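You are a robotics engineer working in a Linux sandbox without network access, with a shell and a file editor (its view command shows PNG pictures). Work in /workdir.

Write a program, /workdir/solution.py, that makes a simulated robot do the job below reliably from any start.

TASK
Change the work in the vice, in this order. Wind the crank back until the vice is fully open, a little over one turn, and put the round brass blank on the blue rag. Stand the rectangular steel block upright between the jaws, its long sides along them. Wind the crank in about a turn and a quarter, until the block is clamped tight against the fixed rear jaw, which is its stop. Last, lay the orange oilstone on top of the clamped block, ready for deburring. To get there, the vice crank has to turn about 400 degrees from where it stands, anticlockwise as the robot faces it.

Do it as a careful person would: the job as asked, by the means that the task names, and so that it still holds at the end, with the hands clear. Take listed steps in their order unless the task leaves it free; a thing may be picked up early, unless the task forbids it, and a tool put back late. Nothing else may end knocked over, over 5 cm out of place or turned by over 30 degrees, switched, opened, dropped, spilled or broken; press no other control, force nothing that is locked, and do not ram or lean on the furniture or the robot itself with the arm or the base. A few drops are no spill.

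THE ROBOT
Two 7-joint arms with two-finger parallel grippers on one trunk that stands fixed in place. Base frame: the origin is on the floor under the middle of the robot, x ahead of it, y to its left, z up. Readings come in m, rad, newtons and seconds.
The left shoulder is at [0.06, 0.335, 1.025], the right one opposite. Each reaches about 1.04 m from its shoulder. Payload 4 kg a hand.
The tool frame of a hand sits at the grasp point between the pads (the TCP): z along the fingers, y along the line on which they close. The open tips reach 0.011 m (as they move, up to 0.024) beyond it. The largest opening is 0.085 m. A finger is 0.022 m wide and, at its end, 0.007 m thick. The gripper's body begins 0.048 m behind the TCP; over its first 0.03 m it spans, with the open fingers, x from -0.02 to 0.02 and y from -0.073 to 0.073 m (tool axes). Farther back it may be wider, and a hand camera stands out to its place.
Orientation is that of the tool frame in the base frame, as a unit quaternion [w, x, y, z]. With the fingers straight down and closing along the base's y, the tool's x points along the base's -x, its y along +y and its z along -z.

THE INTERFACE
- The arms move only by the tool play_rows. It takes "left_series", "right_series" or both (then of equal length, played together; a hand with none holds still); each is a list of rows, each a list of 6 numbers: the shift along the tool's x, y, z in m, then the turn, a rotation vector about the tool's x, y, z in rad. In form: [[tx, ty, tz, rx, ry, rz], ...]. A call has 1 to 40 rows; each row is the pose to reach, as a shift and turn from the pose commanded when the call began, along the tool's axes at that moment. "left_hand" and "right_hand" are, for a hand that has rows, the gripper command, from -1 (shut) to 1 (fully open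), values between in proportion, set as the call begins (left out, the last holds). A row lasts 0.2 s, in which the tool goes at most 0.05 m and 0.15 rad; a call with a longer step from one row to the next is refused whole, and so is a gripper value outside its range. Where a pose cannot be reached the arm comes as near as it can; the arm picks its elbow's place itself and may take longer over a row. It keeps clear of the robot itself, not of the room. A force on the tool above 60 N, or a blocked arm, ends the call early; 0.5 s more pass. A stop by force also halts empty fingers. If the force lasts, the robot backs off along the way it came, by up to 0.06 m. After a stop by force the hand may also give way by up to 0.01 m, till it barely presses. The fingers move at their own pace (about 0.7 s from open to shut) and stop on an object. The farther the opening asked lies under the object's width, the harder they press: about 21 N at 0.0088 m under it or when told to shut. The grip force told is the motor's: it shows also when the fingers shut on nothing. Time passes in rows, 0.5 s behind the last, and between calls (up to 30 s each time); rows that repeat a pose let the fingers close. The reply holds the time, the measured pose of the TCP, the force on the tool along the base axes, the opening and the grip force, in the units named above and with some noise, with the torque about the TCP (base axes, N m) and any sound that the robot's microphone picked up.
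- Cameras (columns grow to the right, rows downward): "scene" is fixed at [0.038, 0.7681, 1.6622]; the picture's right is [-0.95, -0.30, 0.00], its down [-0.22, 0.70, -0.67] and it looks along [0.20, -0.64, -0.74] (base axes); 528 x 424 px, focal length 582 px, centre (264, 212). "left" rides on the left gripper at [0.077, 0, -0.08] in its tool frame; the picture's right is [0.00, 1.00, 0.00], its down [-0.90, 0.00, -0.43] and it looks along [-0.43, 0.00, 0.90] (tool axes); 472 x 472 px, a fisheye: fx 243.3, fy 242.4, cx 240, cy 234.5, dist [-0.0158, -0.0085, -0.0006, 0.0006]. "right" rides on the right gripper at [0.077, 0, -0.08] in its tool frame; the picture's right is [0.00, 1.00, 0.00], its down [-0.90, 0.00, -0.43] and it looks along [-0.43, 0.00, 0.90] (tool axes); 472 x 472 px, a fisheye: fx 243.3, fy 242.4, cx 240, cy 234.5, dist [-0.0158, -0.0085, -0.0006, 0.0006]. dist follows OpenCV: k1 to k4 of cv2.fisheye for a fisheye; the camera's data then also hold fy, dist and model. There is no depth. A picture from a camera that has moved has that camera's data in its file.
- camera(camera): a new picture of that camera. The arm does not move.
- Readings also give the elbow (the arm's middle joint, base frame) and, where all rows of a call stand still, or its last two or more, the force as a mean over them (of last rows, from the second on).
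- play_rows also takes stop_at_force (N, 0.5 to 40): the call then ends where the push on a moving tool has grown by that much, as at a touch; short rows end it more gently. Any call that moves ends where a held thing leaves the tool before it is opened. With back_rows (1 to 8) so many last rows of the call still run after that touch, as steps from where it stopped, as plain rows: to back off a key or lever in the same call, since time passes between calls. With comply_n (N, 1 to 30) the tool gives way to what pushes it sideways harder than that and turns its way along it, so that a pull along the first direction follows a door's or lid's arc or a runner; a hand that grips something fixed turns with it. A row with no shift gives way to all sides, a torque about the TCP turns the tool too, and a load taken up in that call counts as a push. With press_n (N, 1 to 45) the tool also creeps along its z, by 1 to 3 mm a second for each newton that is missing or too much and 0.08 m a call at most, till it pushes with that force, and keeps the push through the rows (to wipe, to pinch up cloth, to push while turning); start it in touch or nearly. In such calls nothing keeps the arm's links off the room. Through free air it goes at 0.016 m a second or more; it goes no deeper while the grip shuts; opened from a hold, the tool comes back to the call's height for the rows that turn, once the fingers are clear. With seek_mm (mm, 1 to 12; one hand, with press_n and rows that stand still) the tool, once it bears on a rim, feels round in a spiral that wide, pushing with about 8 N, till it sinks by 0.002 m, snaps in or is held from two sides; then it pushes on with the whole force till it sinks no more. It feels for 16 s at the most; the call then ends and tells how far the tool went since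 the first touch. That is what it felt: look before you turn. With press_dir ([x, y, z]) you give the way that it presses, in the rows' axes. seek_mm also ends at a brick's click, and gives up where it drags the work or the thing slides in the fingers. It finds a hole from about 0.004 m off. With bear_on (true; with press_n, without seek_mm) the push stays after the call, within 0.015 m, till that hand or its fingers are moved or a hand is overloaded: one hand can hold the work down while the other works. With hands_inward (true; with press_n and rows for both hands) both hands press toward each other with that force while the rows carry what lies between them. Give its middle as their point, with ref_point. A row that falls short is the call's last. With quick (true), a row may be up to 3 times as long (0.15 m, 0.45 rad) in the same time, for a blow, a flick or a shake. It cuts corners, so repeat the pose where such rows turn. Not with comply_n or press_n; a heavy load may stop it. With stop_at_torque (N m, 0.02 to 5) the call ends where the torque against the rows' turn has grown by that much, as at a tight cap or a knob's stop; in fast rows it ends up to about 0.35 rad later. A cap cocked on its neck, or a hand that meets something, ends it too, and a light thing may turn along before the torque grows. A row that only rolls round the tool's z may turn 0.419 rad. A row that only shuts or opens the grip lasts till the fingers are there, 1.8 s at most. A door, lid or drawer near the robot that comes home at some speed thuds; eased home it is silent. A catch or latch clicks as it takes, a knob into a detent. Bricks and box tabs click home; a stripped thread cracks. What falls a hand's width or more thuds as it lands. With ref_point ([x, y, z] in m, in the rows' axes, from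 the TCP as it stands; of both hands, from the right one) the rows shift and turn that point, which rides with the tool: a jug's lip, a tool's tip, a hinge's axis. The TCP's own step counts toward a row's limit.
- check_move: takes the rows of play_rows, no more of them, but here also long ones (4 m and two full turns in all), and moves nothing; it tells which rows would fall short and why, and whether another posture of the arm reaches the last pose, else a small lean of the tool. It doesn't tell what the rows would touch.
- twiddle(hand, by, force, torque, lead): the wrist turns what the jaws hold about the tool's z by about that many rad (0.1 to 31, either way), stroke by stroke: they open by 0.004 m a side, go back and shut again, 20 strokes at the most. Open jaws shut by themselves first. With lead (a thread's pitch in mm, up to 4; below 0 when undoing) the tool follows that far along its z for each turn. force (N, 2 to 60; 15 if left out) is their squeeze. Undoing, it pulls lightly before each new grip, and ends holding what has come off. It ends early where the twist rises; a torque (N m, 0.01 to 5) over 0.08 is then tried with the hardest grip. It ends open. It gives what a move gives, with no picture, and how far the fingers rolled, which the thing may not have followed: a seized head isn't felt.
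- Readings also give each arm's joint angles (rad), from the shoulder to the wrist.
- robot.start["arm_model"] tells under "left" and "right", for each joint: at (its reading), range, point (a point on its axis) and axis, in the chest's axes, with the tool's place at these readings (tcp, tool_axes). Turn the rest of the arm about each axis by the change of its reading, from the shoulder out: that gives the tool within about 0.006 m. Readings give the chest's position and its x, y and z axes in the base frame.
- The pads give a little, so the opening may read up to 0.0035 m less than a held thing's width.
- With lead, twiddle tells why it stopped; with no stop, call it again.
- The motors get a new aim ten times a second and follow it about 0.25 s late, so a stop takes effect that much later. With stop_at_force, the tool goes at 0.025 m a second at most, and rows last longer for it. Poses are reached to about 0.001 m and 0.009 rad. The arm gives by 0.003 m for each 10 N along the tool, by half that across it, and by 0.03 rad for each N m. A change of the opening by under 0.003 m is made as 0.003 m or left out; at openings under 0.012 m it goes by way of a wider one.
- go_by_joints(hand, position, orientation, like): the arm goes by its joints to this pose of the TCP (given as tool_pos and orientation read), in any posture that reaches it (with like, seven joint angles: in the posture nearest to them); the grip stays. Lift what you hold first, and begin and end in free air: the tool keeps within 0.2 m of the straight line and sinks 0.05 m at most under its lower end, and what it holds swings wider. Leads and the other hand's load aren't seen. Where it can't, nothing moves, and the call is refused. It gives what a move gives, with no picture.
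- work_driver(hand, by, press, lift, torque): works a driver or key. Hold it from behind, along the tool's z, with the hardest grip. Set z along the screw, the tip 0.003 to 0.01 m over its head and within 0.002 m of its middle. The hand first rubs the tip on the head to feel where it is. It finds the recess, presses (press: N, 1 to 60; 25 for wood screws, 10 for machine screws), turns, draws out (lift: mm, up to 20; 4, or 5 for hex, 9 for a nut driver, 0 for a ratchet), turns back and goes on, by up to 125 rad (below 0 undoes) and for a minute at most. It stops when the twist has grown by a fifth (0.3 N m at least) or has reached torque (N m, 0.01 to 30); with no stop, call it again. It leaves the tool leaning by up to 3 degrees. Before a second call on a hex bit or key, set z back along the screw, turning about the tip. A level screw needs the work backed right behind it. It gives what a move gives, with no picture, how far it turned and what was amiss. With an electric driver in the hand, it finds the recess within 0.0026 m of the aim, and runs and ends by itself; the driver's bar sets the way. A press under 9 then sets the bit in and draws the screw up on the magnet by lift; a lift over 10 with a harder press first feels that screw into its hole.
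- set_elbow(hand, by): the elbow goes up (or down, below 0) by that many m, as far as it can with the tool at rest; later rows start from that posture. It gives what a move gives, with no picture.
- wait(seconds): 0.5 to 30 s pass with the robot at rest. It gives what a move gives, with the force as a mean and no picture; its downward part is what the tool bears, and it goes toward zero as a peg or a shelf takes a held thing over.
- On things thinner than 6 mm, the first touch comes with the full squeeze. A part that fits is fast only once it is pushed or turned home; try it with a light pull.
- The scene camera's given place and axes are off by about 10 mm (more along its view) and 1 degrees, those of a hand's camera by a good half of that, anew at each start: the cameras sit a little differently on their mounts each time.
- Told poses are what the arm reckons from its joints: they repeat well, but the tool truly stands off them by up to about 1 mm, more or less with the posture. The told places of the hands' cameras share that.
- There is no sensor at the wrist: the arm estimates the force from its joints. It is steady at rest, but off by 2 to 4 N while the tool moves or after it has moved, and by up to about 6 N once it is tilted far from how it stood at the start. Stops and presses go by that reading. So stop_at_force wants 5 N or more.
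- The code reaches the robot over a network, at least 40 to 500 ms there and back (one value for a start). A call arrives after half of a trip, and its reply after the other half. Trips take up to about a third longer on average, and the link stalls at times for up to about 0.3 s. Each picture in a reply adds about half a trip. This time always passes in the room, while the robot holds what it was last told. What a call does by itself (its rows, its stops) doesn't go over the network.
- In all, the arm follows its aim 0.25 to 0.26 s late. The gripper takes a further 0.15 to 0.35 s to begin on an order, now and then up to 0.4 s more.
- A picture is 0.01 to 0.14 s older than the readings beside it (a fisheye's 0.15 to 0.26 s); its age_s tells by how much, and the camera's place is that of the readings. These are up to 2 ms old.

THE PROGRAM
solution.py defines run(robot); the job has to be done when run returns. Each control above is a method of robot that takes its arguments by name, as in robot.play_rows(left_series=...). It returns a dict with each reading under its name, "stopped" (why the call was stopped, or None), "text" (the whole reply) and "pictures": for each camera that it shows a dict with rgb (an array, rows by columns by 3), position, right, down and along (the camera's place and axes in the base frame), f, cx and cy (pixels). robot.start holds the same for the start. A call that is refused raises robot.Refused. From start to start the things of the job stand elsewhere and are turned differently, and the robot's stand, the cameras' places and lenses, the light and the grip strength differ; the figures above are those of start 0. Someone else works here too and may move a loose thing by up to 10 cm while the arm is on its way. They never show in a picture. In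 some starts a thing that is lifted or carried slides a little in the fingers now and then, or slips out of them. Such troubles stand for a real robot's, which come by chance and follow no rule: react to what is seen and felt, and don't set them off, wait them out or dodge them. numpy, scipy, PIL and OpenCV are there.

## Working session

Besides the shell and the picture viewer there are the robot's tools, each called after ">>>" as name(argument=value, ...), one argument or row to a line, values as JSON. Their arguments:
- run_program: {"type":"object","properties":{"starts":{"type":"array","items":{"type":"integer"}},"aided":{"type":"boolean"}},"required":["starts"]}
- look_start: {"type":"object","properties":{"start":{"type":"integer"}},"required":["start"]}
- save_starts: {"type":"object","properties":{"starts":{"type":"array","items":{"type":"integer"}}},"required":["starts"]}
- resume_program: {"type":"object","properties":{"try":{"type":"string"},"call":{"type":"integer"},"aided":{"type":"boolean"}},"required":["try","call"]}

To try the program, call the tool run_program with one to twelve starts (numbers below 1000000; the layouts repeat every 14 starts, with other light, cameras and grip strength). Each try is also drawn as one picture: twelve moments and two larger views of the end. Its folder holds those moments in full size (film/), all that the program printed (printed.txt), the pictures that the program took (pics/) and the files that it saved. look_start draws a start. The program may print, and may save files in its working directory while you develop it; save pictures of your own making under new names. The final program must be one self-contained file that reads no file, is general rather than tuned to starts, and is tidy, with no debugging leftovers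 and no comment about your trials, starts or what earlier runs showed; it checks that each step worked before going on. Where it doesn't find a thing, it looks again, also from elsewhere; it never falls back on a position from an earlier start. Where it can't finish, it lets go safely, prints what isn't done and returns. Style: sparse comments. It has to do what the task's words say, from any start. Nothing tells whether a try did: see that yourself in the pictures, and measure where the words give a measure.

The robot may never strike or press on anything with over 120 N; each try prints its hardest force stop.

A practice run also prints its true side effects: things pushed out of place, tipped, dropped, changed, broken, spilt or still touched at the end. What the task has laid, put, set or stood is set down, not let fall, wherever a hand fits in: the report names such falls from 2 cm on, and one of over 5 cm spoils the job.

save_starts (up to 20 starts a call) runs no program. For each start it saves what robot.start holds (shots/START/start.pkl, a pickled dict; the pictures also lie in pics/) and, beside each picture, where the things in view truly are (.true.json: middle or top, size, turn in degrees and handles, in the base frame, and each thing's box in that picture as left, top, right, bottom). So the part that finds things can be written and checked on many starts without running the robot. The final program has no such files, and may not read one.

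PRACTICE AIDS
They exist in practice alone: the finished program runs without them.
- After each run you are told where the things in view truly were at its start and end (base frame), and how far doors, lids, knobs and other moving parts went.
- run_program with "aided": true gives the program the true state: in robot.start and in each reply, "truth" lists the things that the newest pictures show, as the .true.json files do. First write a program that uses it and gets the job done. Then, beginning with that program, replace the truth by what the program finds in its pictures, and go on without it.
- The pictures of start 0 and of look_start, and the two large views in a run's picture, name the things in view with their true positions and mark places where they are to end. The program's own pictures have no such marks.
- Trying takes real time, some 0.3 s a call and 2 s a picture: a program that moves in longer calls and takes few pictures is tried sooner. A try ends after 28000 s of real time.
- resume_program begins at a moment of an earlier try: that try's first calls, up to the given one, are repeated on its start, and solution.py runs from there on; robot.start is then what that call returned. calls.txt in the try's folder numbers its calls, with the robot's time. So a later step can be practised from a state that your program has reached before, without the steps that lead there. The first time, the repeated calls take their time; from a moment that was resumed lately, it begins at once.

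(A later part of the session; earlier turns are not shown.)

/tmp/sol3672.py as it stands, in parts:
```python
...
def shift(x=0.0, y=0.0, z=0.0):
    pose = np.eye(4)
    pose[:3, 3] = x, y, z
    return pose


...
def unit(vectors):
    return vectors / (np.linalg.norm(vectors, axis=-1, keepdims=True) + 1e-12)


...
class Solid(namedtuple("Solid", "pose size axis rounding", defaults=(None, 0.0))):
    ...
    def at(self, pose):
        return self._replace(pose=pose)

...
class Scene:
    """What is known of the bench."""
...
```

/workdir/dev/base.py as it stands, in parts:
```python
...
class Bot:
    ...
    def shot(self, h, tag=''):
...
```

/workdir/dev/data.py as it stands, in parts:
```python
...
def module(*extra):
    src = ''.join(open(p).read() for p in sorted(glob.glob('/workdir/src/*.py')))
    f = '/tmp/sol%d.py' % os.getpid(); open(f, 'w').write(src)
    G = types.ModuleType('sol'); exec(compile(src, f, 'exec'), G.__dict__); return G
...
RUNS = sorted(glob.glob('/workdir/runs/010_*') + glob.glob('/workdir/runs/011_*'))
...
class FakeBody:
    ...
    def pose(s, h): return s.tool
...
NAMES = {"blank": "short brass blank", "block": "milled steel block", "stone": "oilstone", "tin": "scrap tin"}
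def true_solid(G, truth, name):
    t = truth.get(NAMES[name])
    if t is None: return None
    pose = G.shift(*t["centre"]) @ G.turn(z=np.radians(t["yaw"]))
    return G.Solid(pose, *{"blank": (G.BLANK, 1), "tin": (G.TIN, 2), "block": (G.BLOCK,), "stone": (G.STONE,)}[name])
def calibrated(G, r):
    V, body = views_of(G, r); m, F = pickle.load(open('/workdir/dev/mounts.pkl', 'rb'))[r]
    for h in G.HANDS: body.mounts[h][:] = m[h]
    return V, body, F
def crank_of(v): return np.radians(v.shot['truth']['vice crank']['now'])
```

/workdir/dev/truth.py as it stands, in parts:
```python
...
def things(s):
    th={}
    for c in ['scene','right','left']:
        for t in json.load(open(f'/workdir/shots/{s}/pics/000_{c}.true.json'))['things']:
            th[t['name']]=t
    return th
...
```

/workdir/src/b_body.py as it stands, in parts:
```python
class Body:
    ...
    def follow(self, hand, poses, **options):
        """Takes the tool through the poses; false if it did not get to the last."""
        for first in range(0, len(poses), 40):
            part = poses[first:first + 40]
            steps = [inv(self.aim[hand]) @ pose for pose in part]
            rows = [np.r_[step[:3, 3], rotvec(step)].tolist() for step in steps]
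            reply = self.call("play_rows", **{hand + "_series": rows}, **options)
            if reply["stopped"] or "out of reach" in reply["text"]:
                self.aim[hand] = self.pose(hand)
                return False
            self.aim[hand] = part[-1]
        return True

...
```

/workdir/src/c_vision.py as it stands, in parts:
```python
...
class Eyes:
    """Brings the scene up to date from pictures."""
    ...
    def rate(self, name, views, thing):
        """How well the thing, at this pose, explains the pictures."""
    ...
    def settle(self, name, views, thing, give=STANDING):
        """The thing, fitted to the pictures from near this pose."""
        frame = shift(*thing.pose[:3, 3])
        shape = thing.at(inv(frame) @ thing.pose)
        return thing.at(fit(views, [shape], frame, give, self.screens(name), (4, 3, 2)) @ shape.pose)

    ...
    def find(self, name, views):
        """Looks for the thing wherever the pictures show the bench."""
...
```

View /workdir/runs/011_start14/film.png

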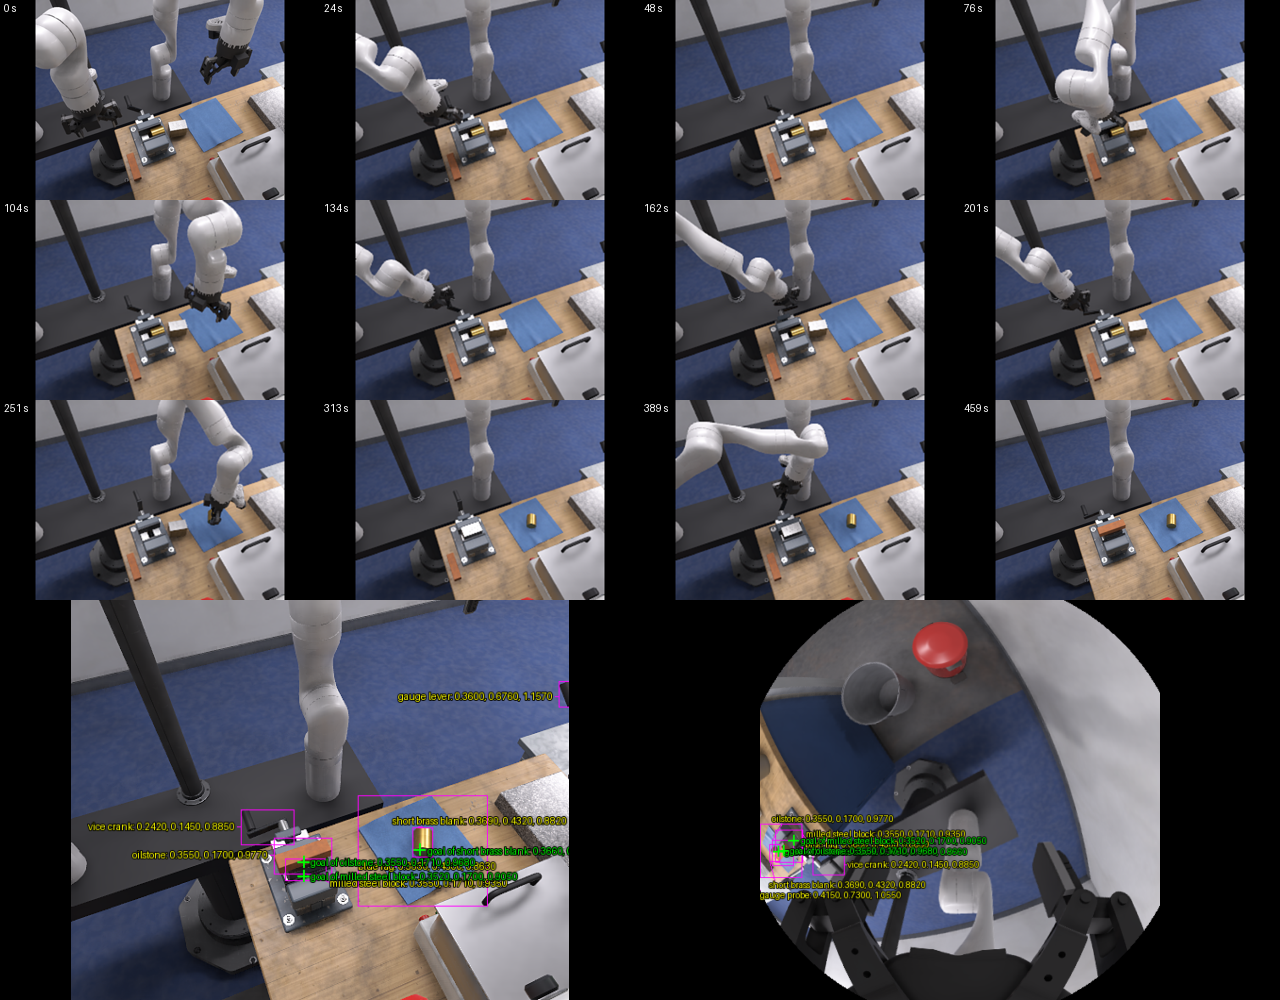

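```bash
cd /workdir && cut -c1-200 runs/011_start14/log.txt | grep -v '   shot' | sed -n '60,84p;128,215p' | sed -e 's/play_rows //; s/_series//' 
```

```text
54 106.0 camera {'camera': 'left'} crank 399.6  
> wind 0 22
   crank right 2.8s
> park left
55 110.3 go_by_joints {} p [0.4122, 0.3358, 1.1209] F [-0.4, 0.7, 0.2] gap 0.0853 crank 399.6  
56 113.3 go_by_joints {} p [0.3392, 0.4988, 1.1656] F [-0.4, 0.7, 1.1] gap 0.0853 crank 399.6  
57 116.2 go_by_joints {} p [0.2029, 0.5864, 1.2096] F [-0.3, 1.1, 1.0] gap 0.0853 crank 399.6  
58 119.0 go_by_joints {} p [0.0599, 0.5839, 1.2515] F [-0.2, 1.3, -0.5] gap 0.0853 crank 399.6  
59 120.1 go_by_joints {} p [0.06, 0.6058, 1.2242] F [0.7, 0.9, 0.6] gap 0.0853 crank 399.6  
60 125.0 go_by_joints {} p [0.3977, -0.1516, 1.1034] F [-0.8, -0.5, 0.4] gap 0.0853 crank 399.6  
61 129.7 go_by_joints {} p [0.1915, 0.0945, 0.996] F [-0.2, -0.3, 0.1] gap 0.0853 crank 399.6  
62 131.1 {'right': 1, 'right_hand': -0.15} p [0.1913, 0.0945, 0.9959] F [-0.2, -0.3, 0.1] gap 0.0367 crank 399.6  
63 134.3 {'right': 13, 'stop_at_force': 8} p [0.1791, 0.1242, 0.9446] F [-0.2, -0.3, 0.6] gap 0.0367 crank 399.6  
64 135.5 {'right': 1, 'right_hand': -1.0} p [0.1791, 0.1245, 0.9446] F [-0.4, 0.6, 0.8] gap 0.0192 crank 399.9  
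> stroke right -0.87 22
65 139.2 {'right': 15, 'stop_at_force': 22} p [0.1792, 0.1821, 0.9602] F [-1.1, -6.0, 2.6] gap 0.0192 crank 351.7  
   angle 351.6 tool z [-0.2  -0.34 -0.92]
66 140.8 {'right': 1, 'right_hand': -0.15} p [0.1792, 0.1821, 0.9602] F [-0.9, -0.8, 0.3] gap 0.036 crank 351.7  
67 143.6 {'right': 9} p [0.1791, 0.1752, 0.9597] F [0.1, 0.6, -0.9] gap 0.036 crank 351.7  
68 144.8 {'right': 1, 'right_hand': -1.0} p [0.1794, 0.1758, 0.9591] F [-0.1, 0.5, 0.4] gap 0.0195 crank 351.8  
> stroke right -0.87 22
69 148.4 {'right': 15, 'stop_at_force': 22} p [0.1797, 0.2256, 0.9319] F [-1.7, -6.9, 7.1] gap 0.0195 crank 305.2  
   angle 304.8 tool z [-0.2  -0.26 -0.94]
70 150.4 {'right': 1, 'right_hand': -0.15} p [0.1797, 0.2256, 0.9319] F [-1.2, 0.0, 1.1] gap 0.036 crank 305.2  
71 152.7 {'right': 8} p [0.1793, 0.2204, 0.9316] F [-1.7, 2.1, 0.0] gap 0.036 crank 305.2  
> stroke right -0.87 22
101 213.1 {'right': 15, 'stop_at_force': 22} p [0.1794, 0.1694, 0.9606] F [-0.7, -1.7, -0.1] gap 0.0195 crank 0.7 stopped in row 11 (right hand): the force on the tool changed by as m
   angle 0.8 tool z [-0.2  -0.04 -0.98]
102 214.3 {'right': 1, 'right_hand': -0.15} p [0.179, 0.1712, 0.9618] F [-0.8, 0.5, -0.1] gap 0.036 crank 0.3  
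103 215.9 {'right': 4} p [0.178, 0.1732, 0.9623] F [-1.8, -0.6, 0.0] gap 0.036 crank 0.3  
104 217.3 {'right': 4} p [0.1809, 0.1938, 1.0182] F [-1.9, 0.5, -0.1] gap 0.036 crank 0.3  
> bring blank
> pick_and_place blank
> hover blank
   plan left 0.05 open 0.074 tilt [0. 0.] dz 0.0096 way 17 cost 0.00 1.2s
> park right
105 221.1 go_by_joints {} p [0.4166, -0.0227, 1.1221] F [-1.1, 1.1, 0.8] gap 0.036 crank 0.3  
106 223.7 go_by_joints {} p [0.4376, -0.2972, 1.1921] F [-0.6, 0.9, 0.8] gap 0.036 crank 0.3  
107 226.2 go_by_joints {} p [0.2979, -0.4685, 1.225] F [-2.0, 1.8, 0.7] gap 0.036 crank 0.3  
108 227.3 go_by_joints {} p [0.0581, 0.5844, 1.2517] F [-0.2, 1.9, 0.0] gap 0.0853 crank 0.3  
109 229.7 go_by_joints {} p [0.2372, 0.5545, 1.1988] F [0.0, 0.2, -0.7] gap 0.0853 crank 0.3  
110 232.1 go_by_joints {} p [0.3594, 0.4009, 1.1435] F [-0.7, 0.8, 0.9] gap 0.0853 crank 0.3  
111 234.4 go_by_joints {} p [0.3488, 0.1951, 1.0888] F [-0.9, 0.5, 1.2] gap 0.0853 crank 0.3  
112 235.7 go_by_joints {} p [0.3553, 0.1928, 1.0246] F [-0.1, 0.8, 0.4] gap 0.0853 crank 0.3  
113 236.5 {'left': 1, 'left_hand': 1.0} p [0.3552, 0.1928, 1.0248] F [-0.3, 0.7, 0.4] gap 0.0853 crank 0.3  
114 236.5 camera {'camera': 'left'} crank 0.3  
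   plan left 0.05 open 0.074 tilt [0. 0.] dz 0.0096 way 17 cost 0.00 1.0s
115 238.5 {'left': 1} p [0.3552, 0.1928, 1.0248] F [-0.2, 0.7, 0.5] gap 0.0853 crank 0.3  
116 239.7 {'left': 1, 'left_hand': 0.74} p [0.3552, 0.1928, 1.0249] F [-0.4, 0.8, 0.6] gap 0.0745 crank 0.3  
117 244.0 {'left': 19, 'stop_at_force': 8} p [0.3549, 0.1929, 0.9345] F [0.6, -0.3, 1.2] gap 0.0745 crank 0.3  
118 245.1 wait {'seconds': 0.5} crank 0.3  
119 245.1 camera {'camera': 'left'} crank 0.3  
120 247.0 {'left': 1, 'left_hand': -1.0} p [0.3549, 0.1931, 0.935] F [0.5, -0.2, 1.2] gap 0.05 crank 0.3  
   truth: short brass blank [0.355, 0.193, 0.925] -180.0 -> [0.368, 0.431, 0.913] -120.0 90
121 251.1 {'left': 17} p [0.3677, 0.4309, 0.9236] F [-0.9, -0.5, -4.4] gap 0.05 crank 0.3  
122 252.2 wait {'seconds': 0.5} crank 0.3  
123 252.2 camera {'camera': 'left'} crank 0.3  
124 253.1 {'left': 1} p [0.3678, 0.4306, 0.9238] F [-1.0, -0.5, -4.4] gap 0.05 crank 0.3  
   truth: short brass blank [0.368, 0.43, 0.914] -120.0 -> [0.368, 0.43, 0.89] -120.0 90
125 254.7 {'left': 5, 'stop_at_force': 7} p [0.3679, 0.4301, 0.9004] F [-0.3, 0.6, -3.3] gap 0.05 crank 0.3  
   truth: short brass blank [0.368, 0.43, 0.89] -120.0 -> [0.368, 0.43, 0.883] -120.0 90
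126 257.2 {'left': 10, 'stop_at_force': 7} p [0.3682, 0.4302, 0.8931] F [0.2, 0.2, -2.1] gap 0.05 crank 0.3 stopped in row 10 (left hand): the force on the tool changed by as muc 
127 258.4 {'left': 1, 'left_hand': 0.51} p [0.3681, 0.4303, 0.8919] F [0.0, 0.1, 1.3] gap 0.0645 crank 0.3  
128 260.0 {'left': 5} p [0.3674, 0.4298, 0.9623] F [-0.7, 0.4, -0.6] gap 0.0645 crank 0.3  
> locate blank
> park right
129 265.3 go_by_joints {} p [0.4002, 0.3751, 1.0125] F [-0.2, 1.3, 0.9] gap 0.0645 crank 0.3  
130 266.5 {'left': 1, 'left_hand': 1.0} p [0.4002, 0.3752, 1.0125] F [-0.2, 1.2, 1.0] gap 0.0853 crank 0.3  
131 266.5 camera {'camera': 'left'} crank 0.3  
> bring block
> pick_and_place block
> hover block
   plan left 0.04 open 0.064 tilt [0. 0.] dz 0.0322 way 12 cost 0.15 0.6s
> park right
132 269.7 go_by_joints {} p [0.352, 0.2803, 1.0123] F [0.2, 2.0, 1.0] gap 0.0853 crank 0.3  
133 270.5 {'left': 1, 'left_hand': 1.0} p [0.352, 0.2805, 1.0121] F [0.3, 2.1, 0.9] gap 0.0853 crank 0.3  
134 270.5 camera {'camera': 'left'} crank 0.3  
   plan left 0.04 open 0.064 tilt [0. 0.] dz 0.0322 way 12 cost 0.15 0.6s
135 272.0 {'left': 1} p [0.352, 0.2805, 1.0121] F [0.3, 2.0, 0.9] gap 0.0853 crank 0.3  
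136 273.2 {'left': 1, 'left_hand': 0.51} p [0.352, 0.2805, 1.0121] F [0.4, 2.1, 1.0] gap 0.0645 crank 0.3  
137 277.6 {'left': 19, 'stop_at_force': 8} p [0.3522, 0.28, 0.9226] F [-0.2, 1.0, 0.8] gap 0.0645 crank 0.3  
138 278.7 wait {'seconds': 0.5} crank 0.3  
139 278.7 camera {'camera': 'left'} crank 0.3  
140 280.5 {'left': 1, 'left_hand': -1.0} p [0.3519, 0.28, 0.9228] F [0.0, 0.5, 1.0] gap 0.04 crank 0.3  
   truth: milled steel block [0.352, 0.28, 0.89] 79.0 -> [0.352, 0.169, 0.99] 90.0 0
141 283.5 {'left': 12} p [0.3522, 0.1689, 1.0231] F [-0.3, 0.2, -12.9] gap 0.04 crank 0.3  
142 284.6 wait {'seconds': 0.5} crank 0.3  
143 284.6 camera {'camera': 'left'} crank 0.3  
144 285.5 {'left': 1} p [0.3516, 0.1713, 1.0237] F [-1.1, -0.4, -12.9] gap 0.04 crank 0.3  
   truth: milled steel block [0.352, 0.172, 0.991] 90.0 -> [0.352, 0.171, 0.942] 90.0 0
145 288.1 {'left': 10, 'stop_at_force': 12} p [0.3521, 0.1713, 0.9751] F [-1.0, 0.4, -12.0] gap 0.04 crank 0.3  
   truth: milled steel block [0.352, 0.171, 0.942] 90.0 -> [0.353, 0.171, 0.935] 90.0 0
146 290.8 {'left': 10, 'stop_at_force': 12} p [0.3522, 0.171, 0.9678] F [-1.3, 1.1, -11.3] gap 0.04 crank 0.3 stopped in row 10 (left hand): the force on the tool changed by as muc 
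147 291.9 {'left': 1, 'left_hand': 0.27} p [0.3524, 0.1709, 0.968] F [-0.8, 0.4, 0.6] gap 0.0548 crank 0.3  
148 293.5 {'left': 5} p [0.3522, 0.171, 1.0378] F [-0.3, 0.3, 0.8] gap 0.0548 crank 0.3  
> locate block
> park right
149 295.6 go_by_joints {} p [0.3522, 0.1065, 1.0649] F [-0.2, 1.4, -0.4] gap 0.0548 crank 0.3  
150 296.8 {'left': 1, 'left_hand': 1.0} p [0.3522, 0.1065, 1.0649] F [-0.5, 1.4, -0.1] gap 0.0853 crank 0.3  
151 296.8 camera {'camera': 'left'} crank 0.3  
> wind 7.85 22
   crank right 2.6s
> park left
152 302.6 go_by_joints {} p [0.396, 0.3624, 1.1436] F [0.3, -0.7, -0.4] gap 0.0853 crank 0.3  
153 305.7 go_by_joints {} p [0.255, 0.5464, 1.2153] F [0.8, 1.3, 0.7] gap 0.0853 crank 0.3  
154 308.7 go_by_joints {} p [0.0601, 0.56, 1.2755] F [0.7, 0.9, 0.4] gap 0.0853 crank 0.3  
155 310.0 go_by_joints {} p [0.0599, 0.6058, 1.2246] F [-0.9, 0.6, -0.6] gap 0.0853 crank 0.3  
156 312.7 go_by_joints {} p [0.4365, -0.2933, 1.1914] F [-1.2, -1.4, 0.1] gap 0.036 crank 0.3  
157 315.3 go_by_joints {} p [0.4128, -0.0202, 1.1196] F [-1.4, -0.5, 1.2] gap 0.036 crank 0.3  
158 317.8 go_by_joints {} p [0.1811, 0.1919, 1.0169] F [-0.4, -1.1, 1.3] gap 0.036 crank 0.3  
159 318.6 {'right': 1, 'right_hand': -0.15} p [0.1816, 0.1917, 1.0172] F [-0.4, -1.1, 1.2] gap 0.036 crank 0.3  
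160 321.6 {'right': 12, 'stop_at_force': 8} p [0.1782, 0.1715, 0.9608] F [-1.5, 0.9, 1.9] gap 0.036 crank 0.3  
161 323.0 {'right': 1, 'right_hand': -1.0} p [0.178, 0.1717, 0.9606] F [-1.5, 2.2, 1.9] gap 0.0195 crank 0.5  
```

```bash
cd /workdir/dev && cat > t_conf.py <<'EOF'
from data import *
import time
G=module(); part=int(sys.argv[1]); rng=np.random.default_rng(part)
for r in RUNS[part::2]:
    V,body,F=calibrated(G,r); sc=G.Scene(); sc.vice=F; eyes=G.Eyes(sc)
    for h,a in zip(V,V[1:]):
        if h.shot['tag'][-1]!='pick_and_place' and a.shot['tag'][-1]=='pick_and_place':
            sc.things={n:s for n in NAMES if (s:=true_solid(G,h.shot['truth'],n))}; sc.crank=crank_of(a)
            n=min(('blank','block','stone'),key=lambda n:np.linalg.norm(a.tool[:3,3]-h.shot['truth'][NAMES[n]]['centre']))
            T=sc.things[n]; moved=np.linalg.norm(true_solid(G,a.shot['truth'],n).pose[:3,3]-T.pose[:3,3])
            o=[r[-7:],n,'tilt%2.0f'%np.degrees(np.arccos(-a.tool[2,2]*.9999)),'mv%3.0f'%(moved*1e3)]
            x=G.unit(a.tool[:3,0]*(1,1,0))
            for d in (0.002,0.012,-0.012,0.03,-0.03):
                B=T.at(G.shift(*x*d)@T.pose); s=eyes.rate(n,[a],eyes.settle(n,[a],B))
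                o.append('| %.2f %.2f %2.0f'%(s.edges,s.tint,np.linalg.norm(s.thing.pose[:3,3]-T.pose[:3,3])*1e3))
            t=time.time(); sc.things[n]=T.at(G.shift(*x*0.015)@T.pose); ok=eyes.find(n,[a]); o.append('find %d %.0f %.1fs'%(ok,np.linalg.norm(sc.things[n].pose[:3,3]-true_solid(G,a.shot['truth'],n).pose[:3,3])*1e3,time.time()-t))
            print(*o,flush=True)
EOF
export OMP_NUM_THREADS=1 OPENBLAS_NUM_THREADS=1; (python3 t_conf.py 0 > /tmp/o0 & python3 t_conf.py 1 > /tmp/o1; wait); cat /tmp/o0 /tmp/o1 | sort -k2,2 -s
```

```text
_start2 blank tilt 1 mv  0 | 0.27 0.56  2 | 0.47 0.75 10 | 0.18 0.53 10 | 0.06 0.00 31 | 0.12 0.68 32 find 1 4 0.8s
_start2 blank tilt 1 mv  0 | 0.38 0.80  2 | 0.38 0.68 10 | 0.24 0.56  8 | 0.47 0.00 28 | 0.11 0.72 29 find 1 3 0.8s
start14 blank tilt 1 mv  0 | 0.27 0.81  0 | 0.38 0.75 11 | 0.27 0.79 12 | 0.46 0.00 28 | 0.29 0.62 27 find 1 3 1.0s
start17 blank tilt 1 mv  0 | 0.72 0.67  1 | 0.38 0.70 13 | 0.21 0.65 11 | 0.40 0.00 30 | 0.29 0.73 30 find 1 2 0.9s
start19 blank tilt 1 mv  0 | 0.42 0.73  3 | 0.42 0.72 11 | 0.23 0.58  9 | 0.07 0.00 31 | 0.26 0.61 29 find 1 4 0.8s
start22 blank tilt 1 mv  0 | 0.68 0.77  1 | 0.45 0.69 13 | 0.14 0.68 13 | 0.45 0.00 30 | 0.21 0.70 27 find 1 2 1.0s
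start24 blank tilt 1 mv  0 | 0.64 0.77  3 | 0.44 0.72 11 | 0.26 0.53  9 | 0.41 0.00 28 | 0.17 0.70 31 find 1 3 0.9s
start26 blank tilt 1 mv  0 | 0.32 0.66  2 | 0.37 0.65 10 | 0.31 0.62 10 | 0.19 0.00 31 | 0.21 0.54 29 find 1 5 1.0s
_start7 blank tilt 1 mv  0 | 0.58 0.84  3 | 0.46 0.77 12 | 0.17 0.71 10 | 0.48 0.00 29 | 0.18 0.60 27 find 1 3 1.0s
_start7 blank tilt 1 mv  0 | 0.41 0.69  0 | 0.23 0.49 10 | 0.24 0.89 12 | 0.18 0.05 30 | 0.23 0.53 28 find 1 1 0.7s
start15 blank tilt 1 mv  0 | 0.64 0.77  3 | 0.48 0.69 12 | 0.22 0.54  8 | 0.41 0.00 28 | 0.35 0.71 30 find 1 3 1.1s
start18 blank tilt 1 mv  0 | 0.62 0.62  3 | 0.34 0.70 12 | 0.20 0.69  9 | 0.44 0.00 29 | 0.17 0.62 28 find 1 3 0.9s
start20 blank tilt 1 mv  0 | 0.31 0.69  0 | 0.31 0.72 12 | 0.18 0.65  9 | 0.38 0.00 29 | 0.14 0.63 28 find 1 2 0.8s
start23 blank tilt 1 mv  0 | 0.65 0.63  3 | 0.38 0.64 11 | 0.30 0.71  9 | 0.46 0.00 29 | 0.16 0.73 33 find 1 3 0.9s
start25 blank tilt 1 mv  0 | 0.39 0.68  4 | 0.36 0.06 10 | 0.15 0.57 12 | 0.07 0.00 31 | 0.33 0.57 32 find 1 4 0.8s
start27 blank tilt10 mv  0 | 0.61 0.67  2 | 0.37 0.50 12 | 0.31 0.79 13 | 0.36 0.00 29 | 0.05 0.68 30 find 1 3 0.8s
_start2 block tilt 1 mv  0 | 0.68 0.96  1 | 0.25 0.64 11 | 0.30 0.96 10 | 0.23 0.64 30 | 0.30 0.82 31 find 1 1 3.0s
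_start2 block tilt 1 mv  0 | 0.47 0.75  1 | 0.16 0.48 12 | 0.21 0.65 12 | 0.21 0.58 30 | 0.20 0.43 29 find 1 1 3.0s
start14 block tilt 1 mv  0 | 0.57 0.92  0 | 0.24 0.82 11 | 0.21 0.92 11 | 0.17 0.62 30 | 0.24 0.73 29 find 1 1 3.0s
start17 block tilt 1 mv  0 | 0.76 0.83  2 | 0.34 0.56 13 | 0.30 0.86 10 | 0.35 0.56 30 | 0.27 0.70 33 find 1 2 2.8s
start19 block tilt 1 mv  0 | 0.58 0.94  1 | 0.23 0.63 13 | 0.18 0.95 12 | 0.20 0.62 30 | 0.25 0.63 30 find 1 1 2.9s
start22 block tilt 1 mv  0 | 0.67 0.94  1 | 0.28 0.68 10 | 0.22 0.93 10 | 0.18 0.62 31 | 0.15 0.80 30 find 1 2 3.1s
start24 block tilt10 mv  0 | 0.39 0.93  1 | 0.15 0.70 13 | 0.16 0.89 12 | 0.06 0.11 31 | 0.10 0.72 31 find 1 4 3.2s
start24 block tilt 1 mv  0 | 0.68 0.96  1 | 0.24 0.64 11 | 0.27 0.96 12 | 0.18 0.64 30 | 0.24 0.76 31 find 1 1 3.1s
start26 block tilt 1 mv  0 | 0.61 0.94  1 | 0.31 0.62 13 | 0.29 0.94 10 | 0.17 0.62 31 | 0.33 0.70 32 find 1 2 2.9s
_start7 block tilt 1 mv  0 | 0.63 0.77  0 | 0.25 0.52 13 | 0.24 0.77 10 | 0.16 0.51 29 | 0.29 0.57 30 find 1 0 3.1s
start15 block tilt 1 mv  0 | 0.64 0.92  1 | 0.28 0.61 11 | 0.25 0.91 10 | 0.21 0.62 30 | 0.18 0.73 32 find 1 1 2.9s
start18 block tilt 9 mv  0 | 0.55 0.83  0 | 0.22 0.53 12 | 0.27 0.74 12 | 0.18 0.56 31 | 0.29 0.54 29 find 1 0 2.8s
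start20 block tilt10 mv  0 | 0.53 0.70  1 | 0.19 0.50 12 | 0.24 0.67 12 | 0.17 0.51 30 | 0.17 0.43 29 find 1 1 2.9s
start23 block tilt 1 mv  0 | 0.42 0.95  2 | 0.28 0.64 14 | 0.31 0.95 12 | 0.22 0.63 30 | 0.30 0.85 28 find 1 2 2.7s
start25 block tilt 1 mv 73 | 0.08 0.09  1 | 0.11 0.00 13 | 0.07 0.00 12 | 0.06 0.00 30 | 0.04 0.00 30 find 0 62 3.2s
start25 block tilt 1 mv  0 | 0.39 0.91  1 | 0.20 0.68 10 | 0.19 0.90 13 | 0.14 0.61 29 | 0.17 0.62 29 find 1 1 3.0s
start27 block tilt10 mv 71 | 0.08 0.00  2 | 0.08 0.00 10 | 0.10 0.00 11 | 0.19 0.00 29 | 0.10 0.00 31 find 0 59 2.8s
start27 block tilt20 mv  0 | 0.39 0.93  2 | 0.41 0.63 12 | 0.27 0.94 12 | 0.29 0.62 30 | 0.25 0.63 28 find 0 15 2.9s
_start2 stone tilt 1 mv  0 | 0.63 0.91  1 | 0.41 0.93 13 | 0.43 0.92 10 | 0.38 0.61 28 | 0.40 0.84 26 find 1 1 0.6s
start14 stone tilt 1 mv  0 | 0.43 0.91  2 | 0.34 0.91 12 | 0.36 0.91 10 | 0.32 0.58 31 | 0.32 0.83 28 find 1 1 0.9s
start17 stone tilt22 mv  0 | 0.67 0.89  1 | 0.53 0.87 14 | 0.57 0.90 11 | 0.44 0.66 29 | 0.52 0.87 27 find 1 2 0.6s
start19 stone tilt 1 mv  0 | 0.50 0.89  2 | 0.42 0.90 12 | 0.51 0.89  7 | 0.43 0.60 28 | 0.41 0.82 27 find 1 1 0.6s
start22 stone tilt 1 mv  0 | 0.68 0.80  0 | 0.43 0.83 12 | 0.45 0.79 10 | 0.44 0.53 29 | 0.38 0.75 26 find 1 1 0.9s
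start22 stone tilt 1 mv  0 | 0.70 0.83  1 | 0.44 0.85 12 | 0.46 0.83  8 | 0.46 0.55 29 | 0.38 0.77 25 find 1 5 0.9s
start24 stone tilt20 mv  0 | 0.61 0.93  2 | 0.39 0.92 12 | 0.49 0.92  4 | 0.28 0.62 30 | 0.34 0.89 27 find 1 2 0.6s
start26 stone tilt 9 mv  0 | 0.51 0.91  3 | 0.43 0.88 11 | 0.58 0.92 11 | 0.34 0.61 29 | 0.45 0.80 30 find 1 4 0.7s
_start7 stone tilt40 mv  0 | 0.52 0.87  1 | 0.39 0.89 14 | 0.55 0.88 10 | 0.35 0.80 31 | 0.45 0.77 33 find 1 10 0.6s
start15 stone tilt 1 mv  0 | 0.54 0.91  3 | 0.46 0.85 11 | 0.52 0.91  9 | 0.37 0.60 31 | 0.45 0.82 31 find 1 1 0.7s
start18 stone tilt 1 mv  0 | 0.48 0.91  1 | 0.45 0.87 10 | 0.57 0.89  7 | 0.47 0.59 30 | 0.39 0.80 27 find 1 1 0.8s
start20 stone tilt10 mv  0 | 0.66 0.91  2 | 0.48 0.83 12 | 0.43 0.92 10 | 0.37 0.61 29 | 0.36 0.82 29 find 1 3 0.9s
start23 stone tilt 1 mv  0 | 0.55 0.92  4 | 0.42 0.91 12 | 0.50 0.93  9 | 0.41 0.61 31 | 0.43 0.84 26 find 1 2 0.8s
start25 stone tilt30 mv  0 | 0.55 0.91  1 | 0.43 0.92 14 | 0.66 0.88  6 | 0.40 0.67 31 | 0.43 0.87 26 find 1 5 0.6s
start27 stone tilt 1 mv  0 | 0.55 0.89  2 | 0.44 0.84 11 | 0.56 0.89  9 | 0.42 0.58 32 | 0.40 0.83 30 find 1 1 0.9s
```

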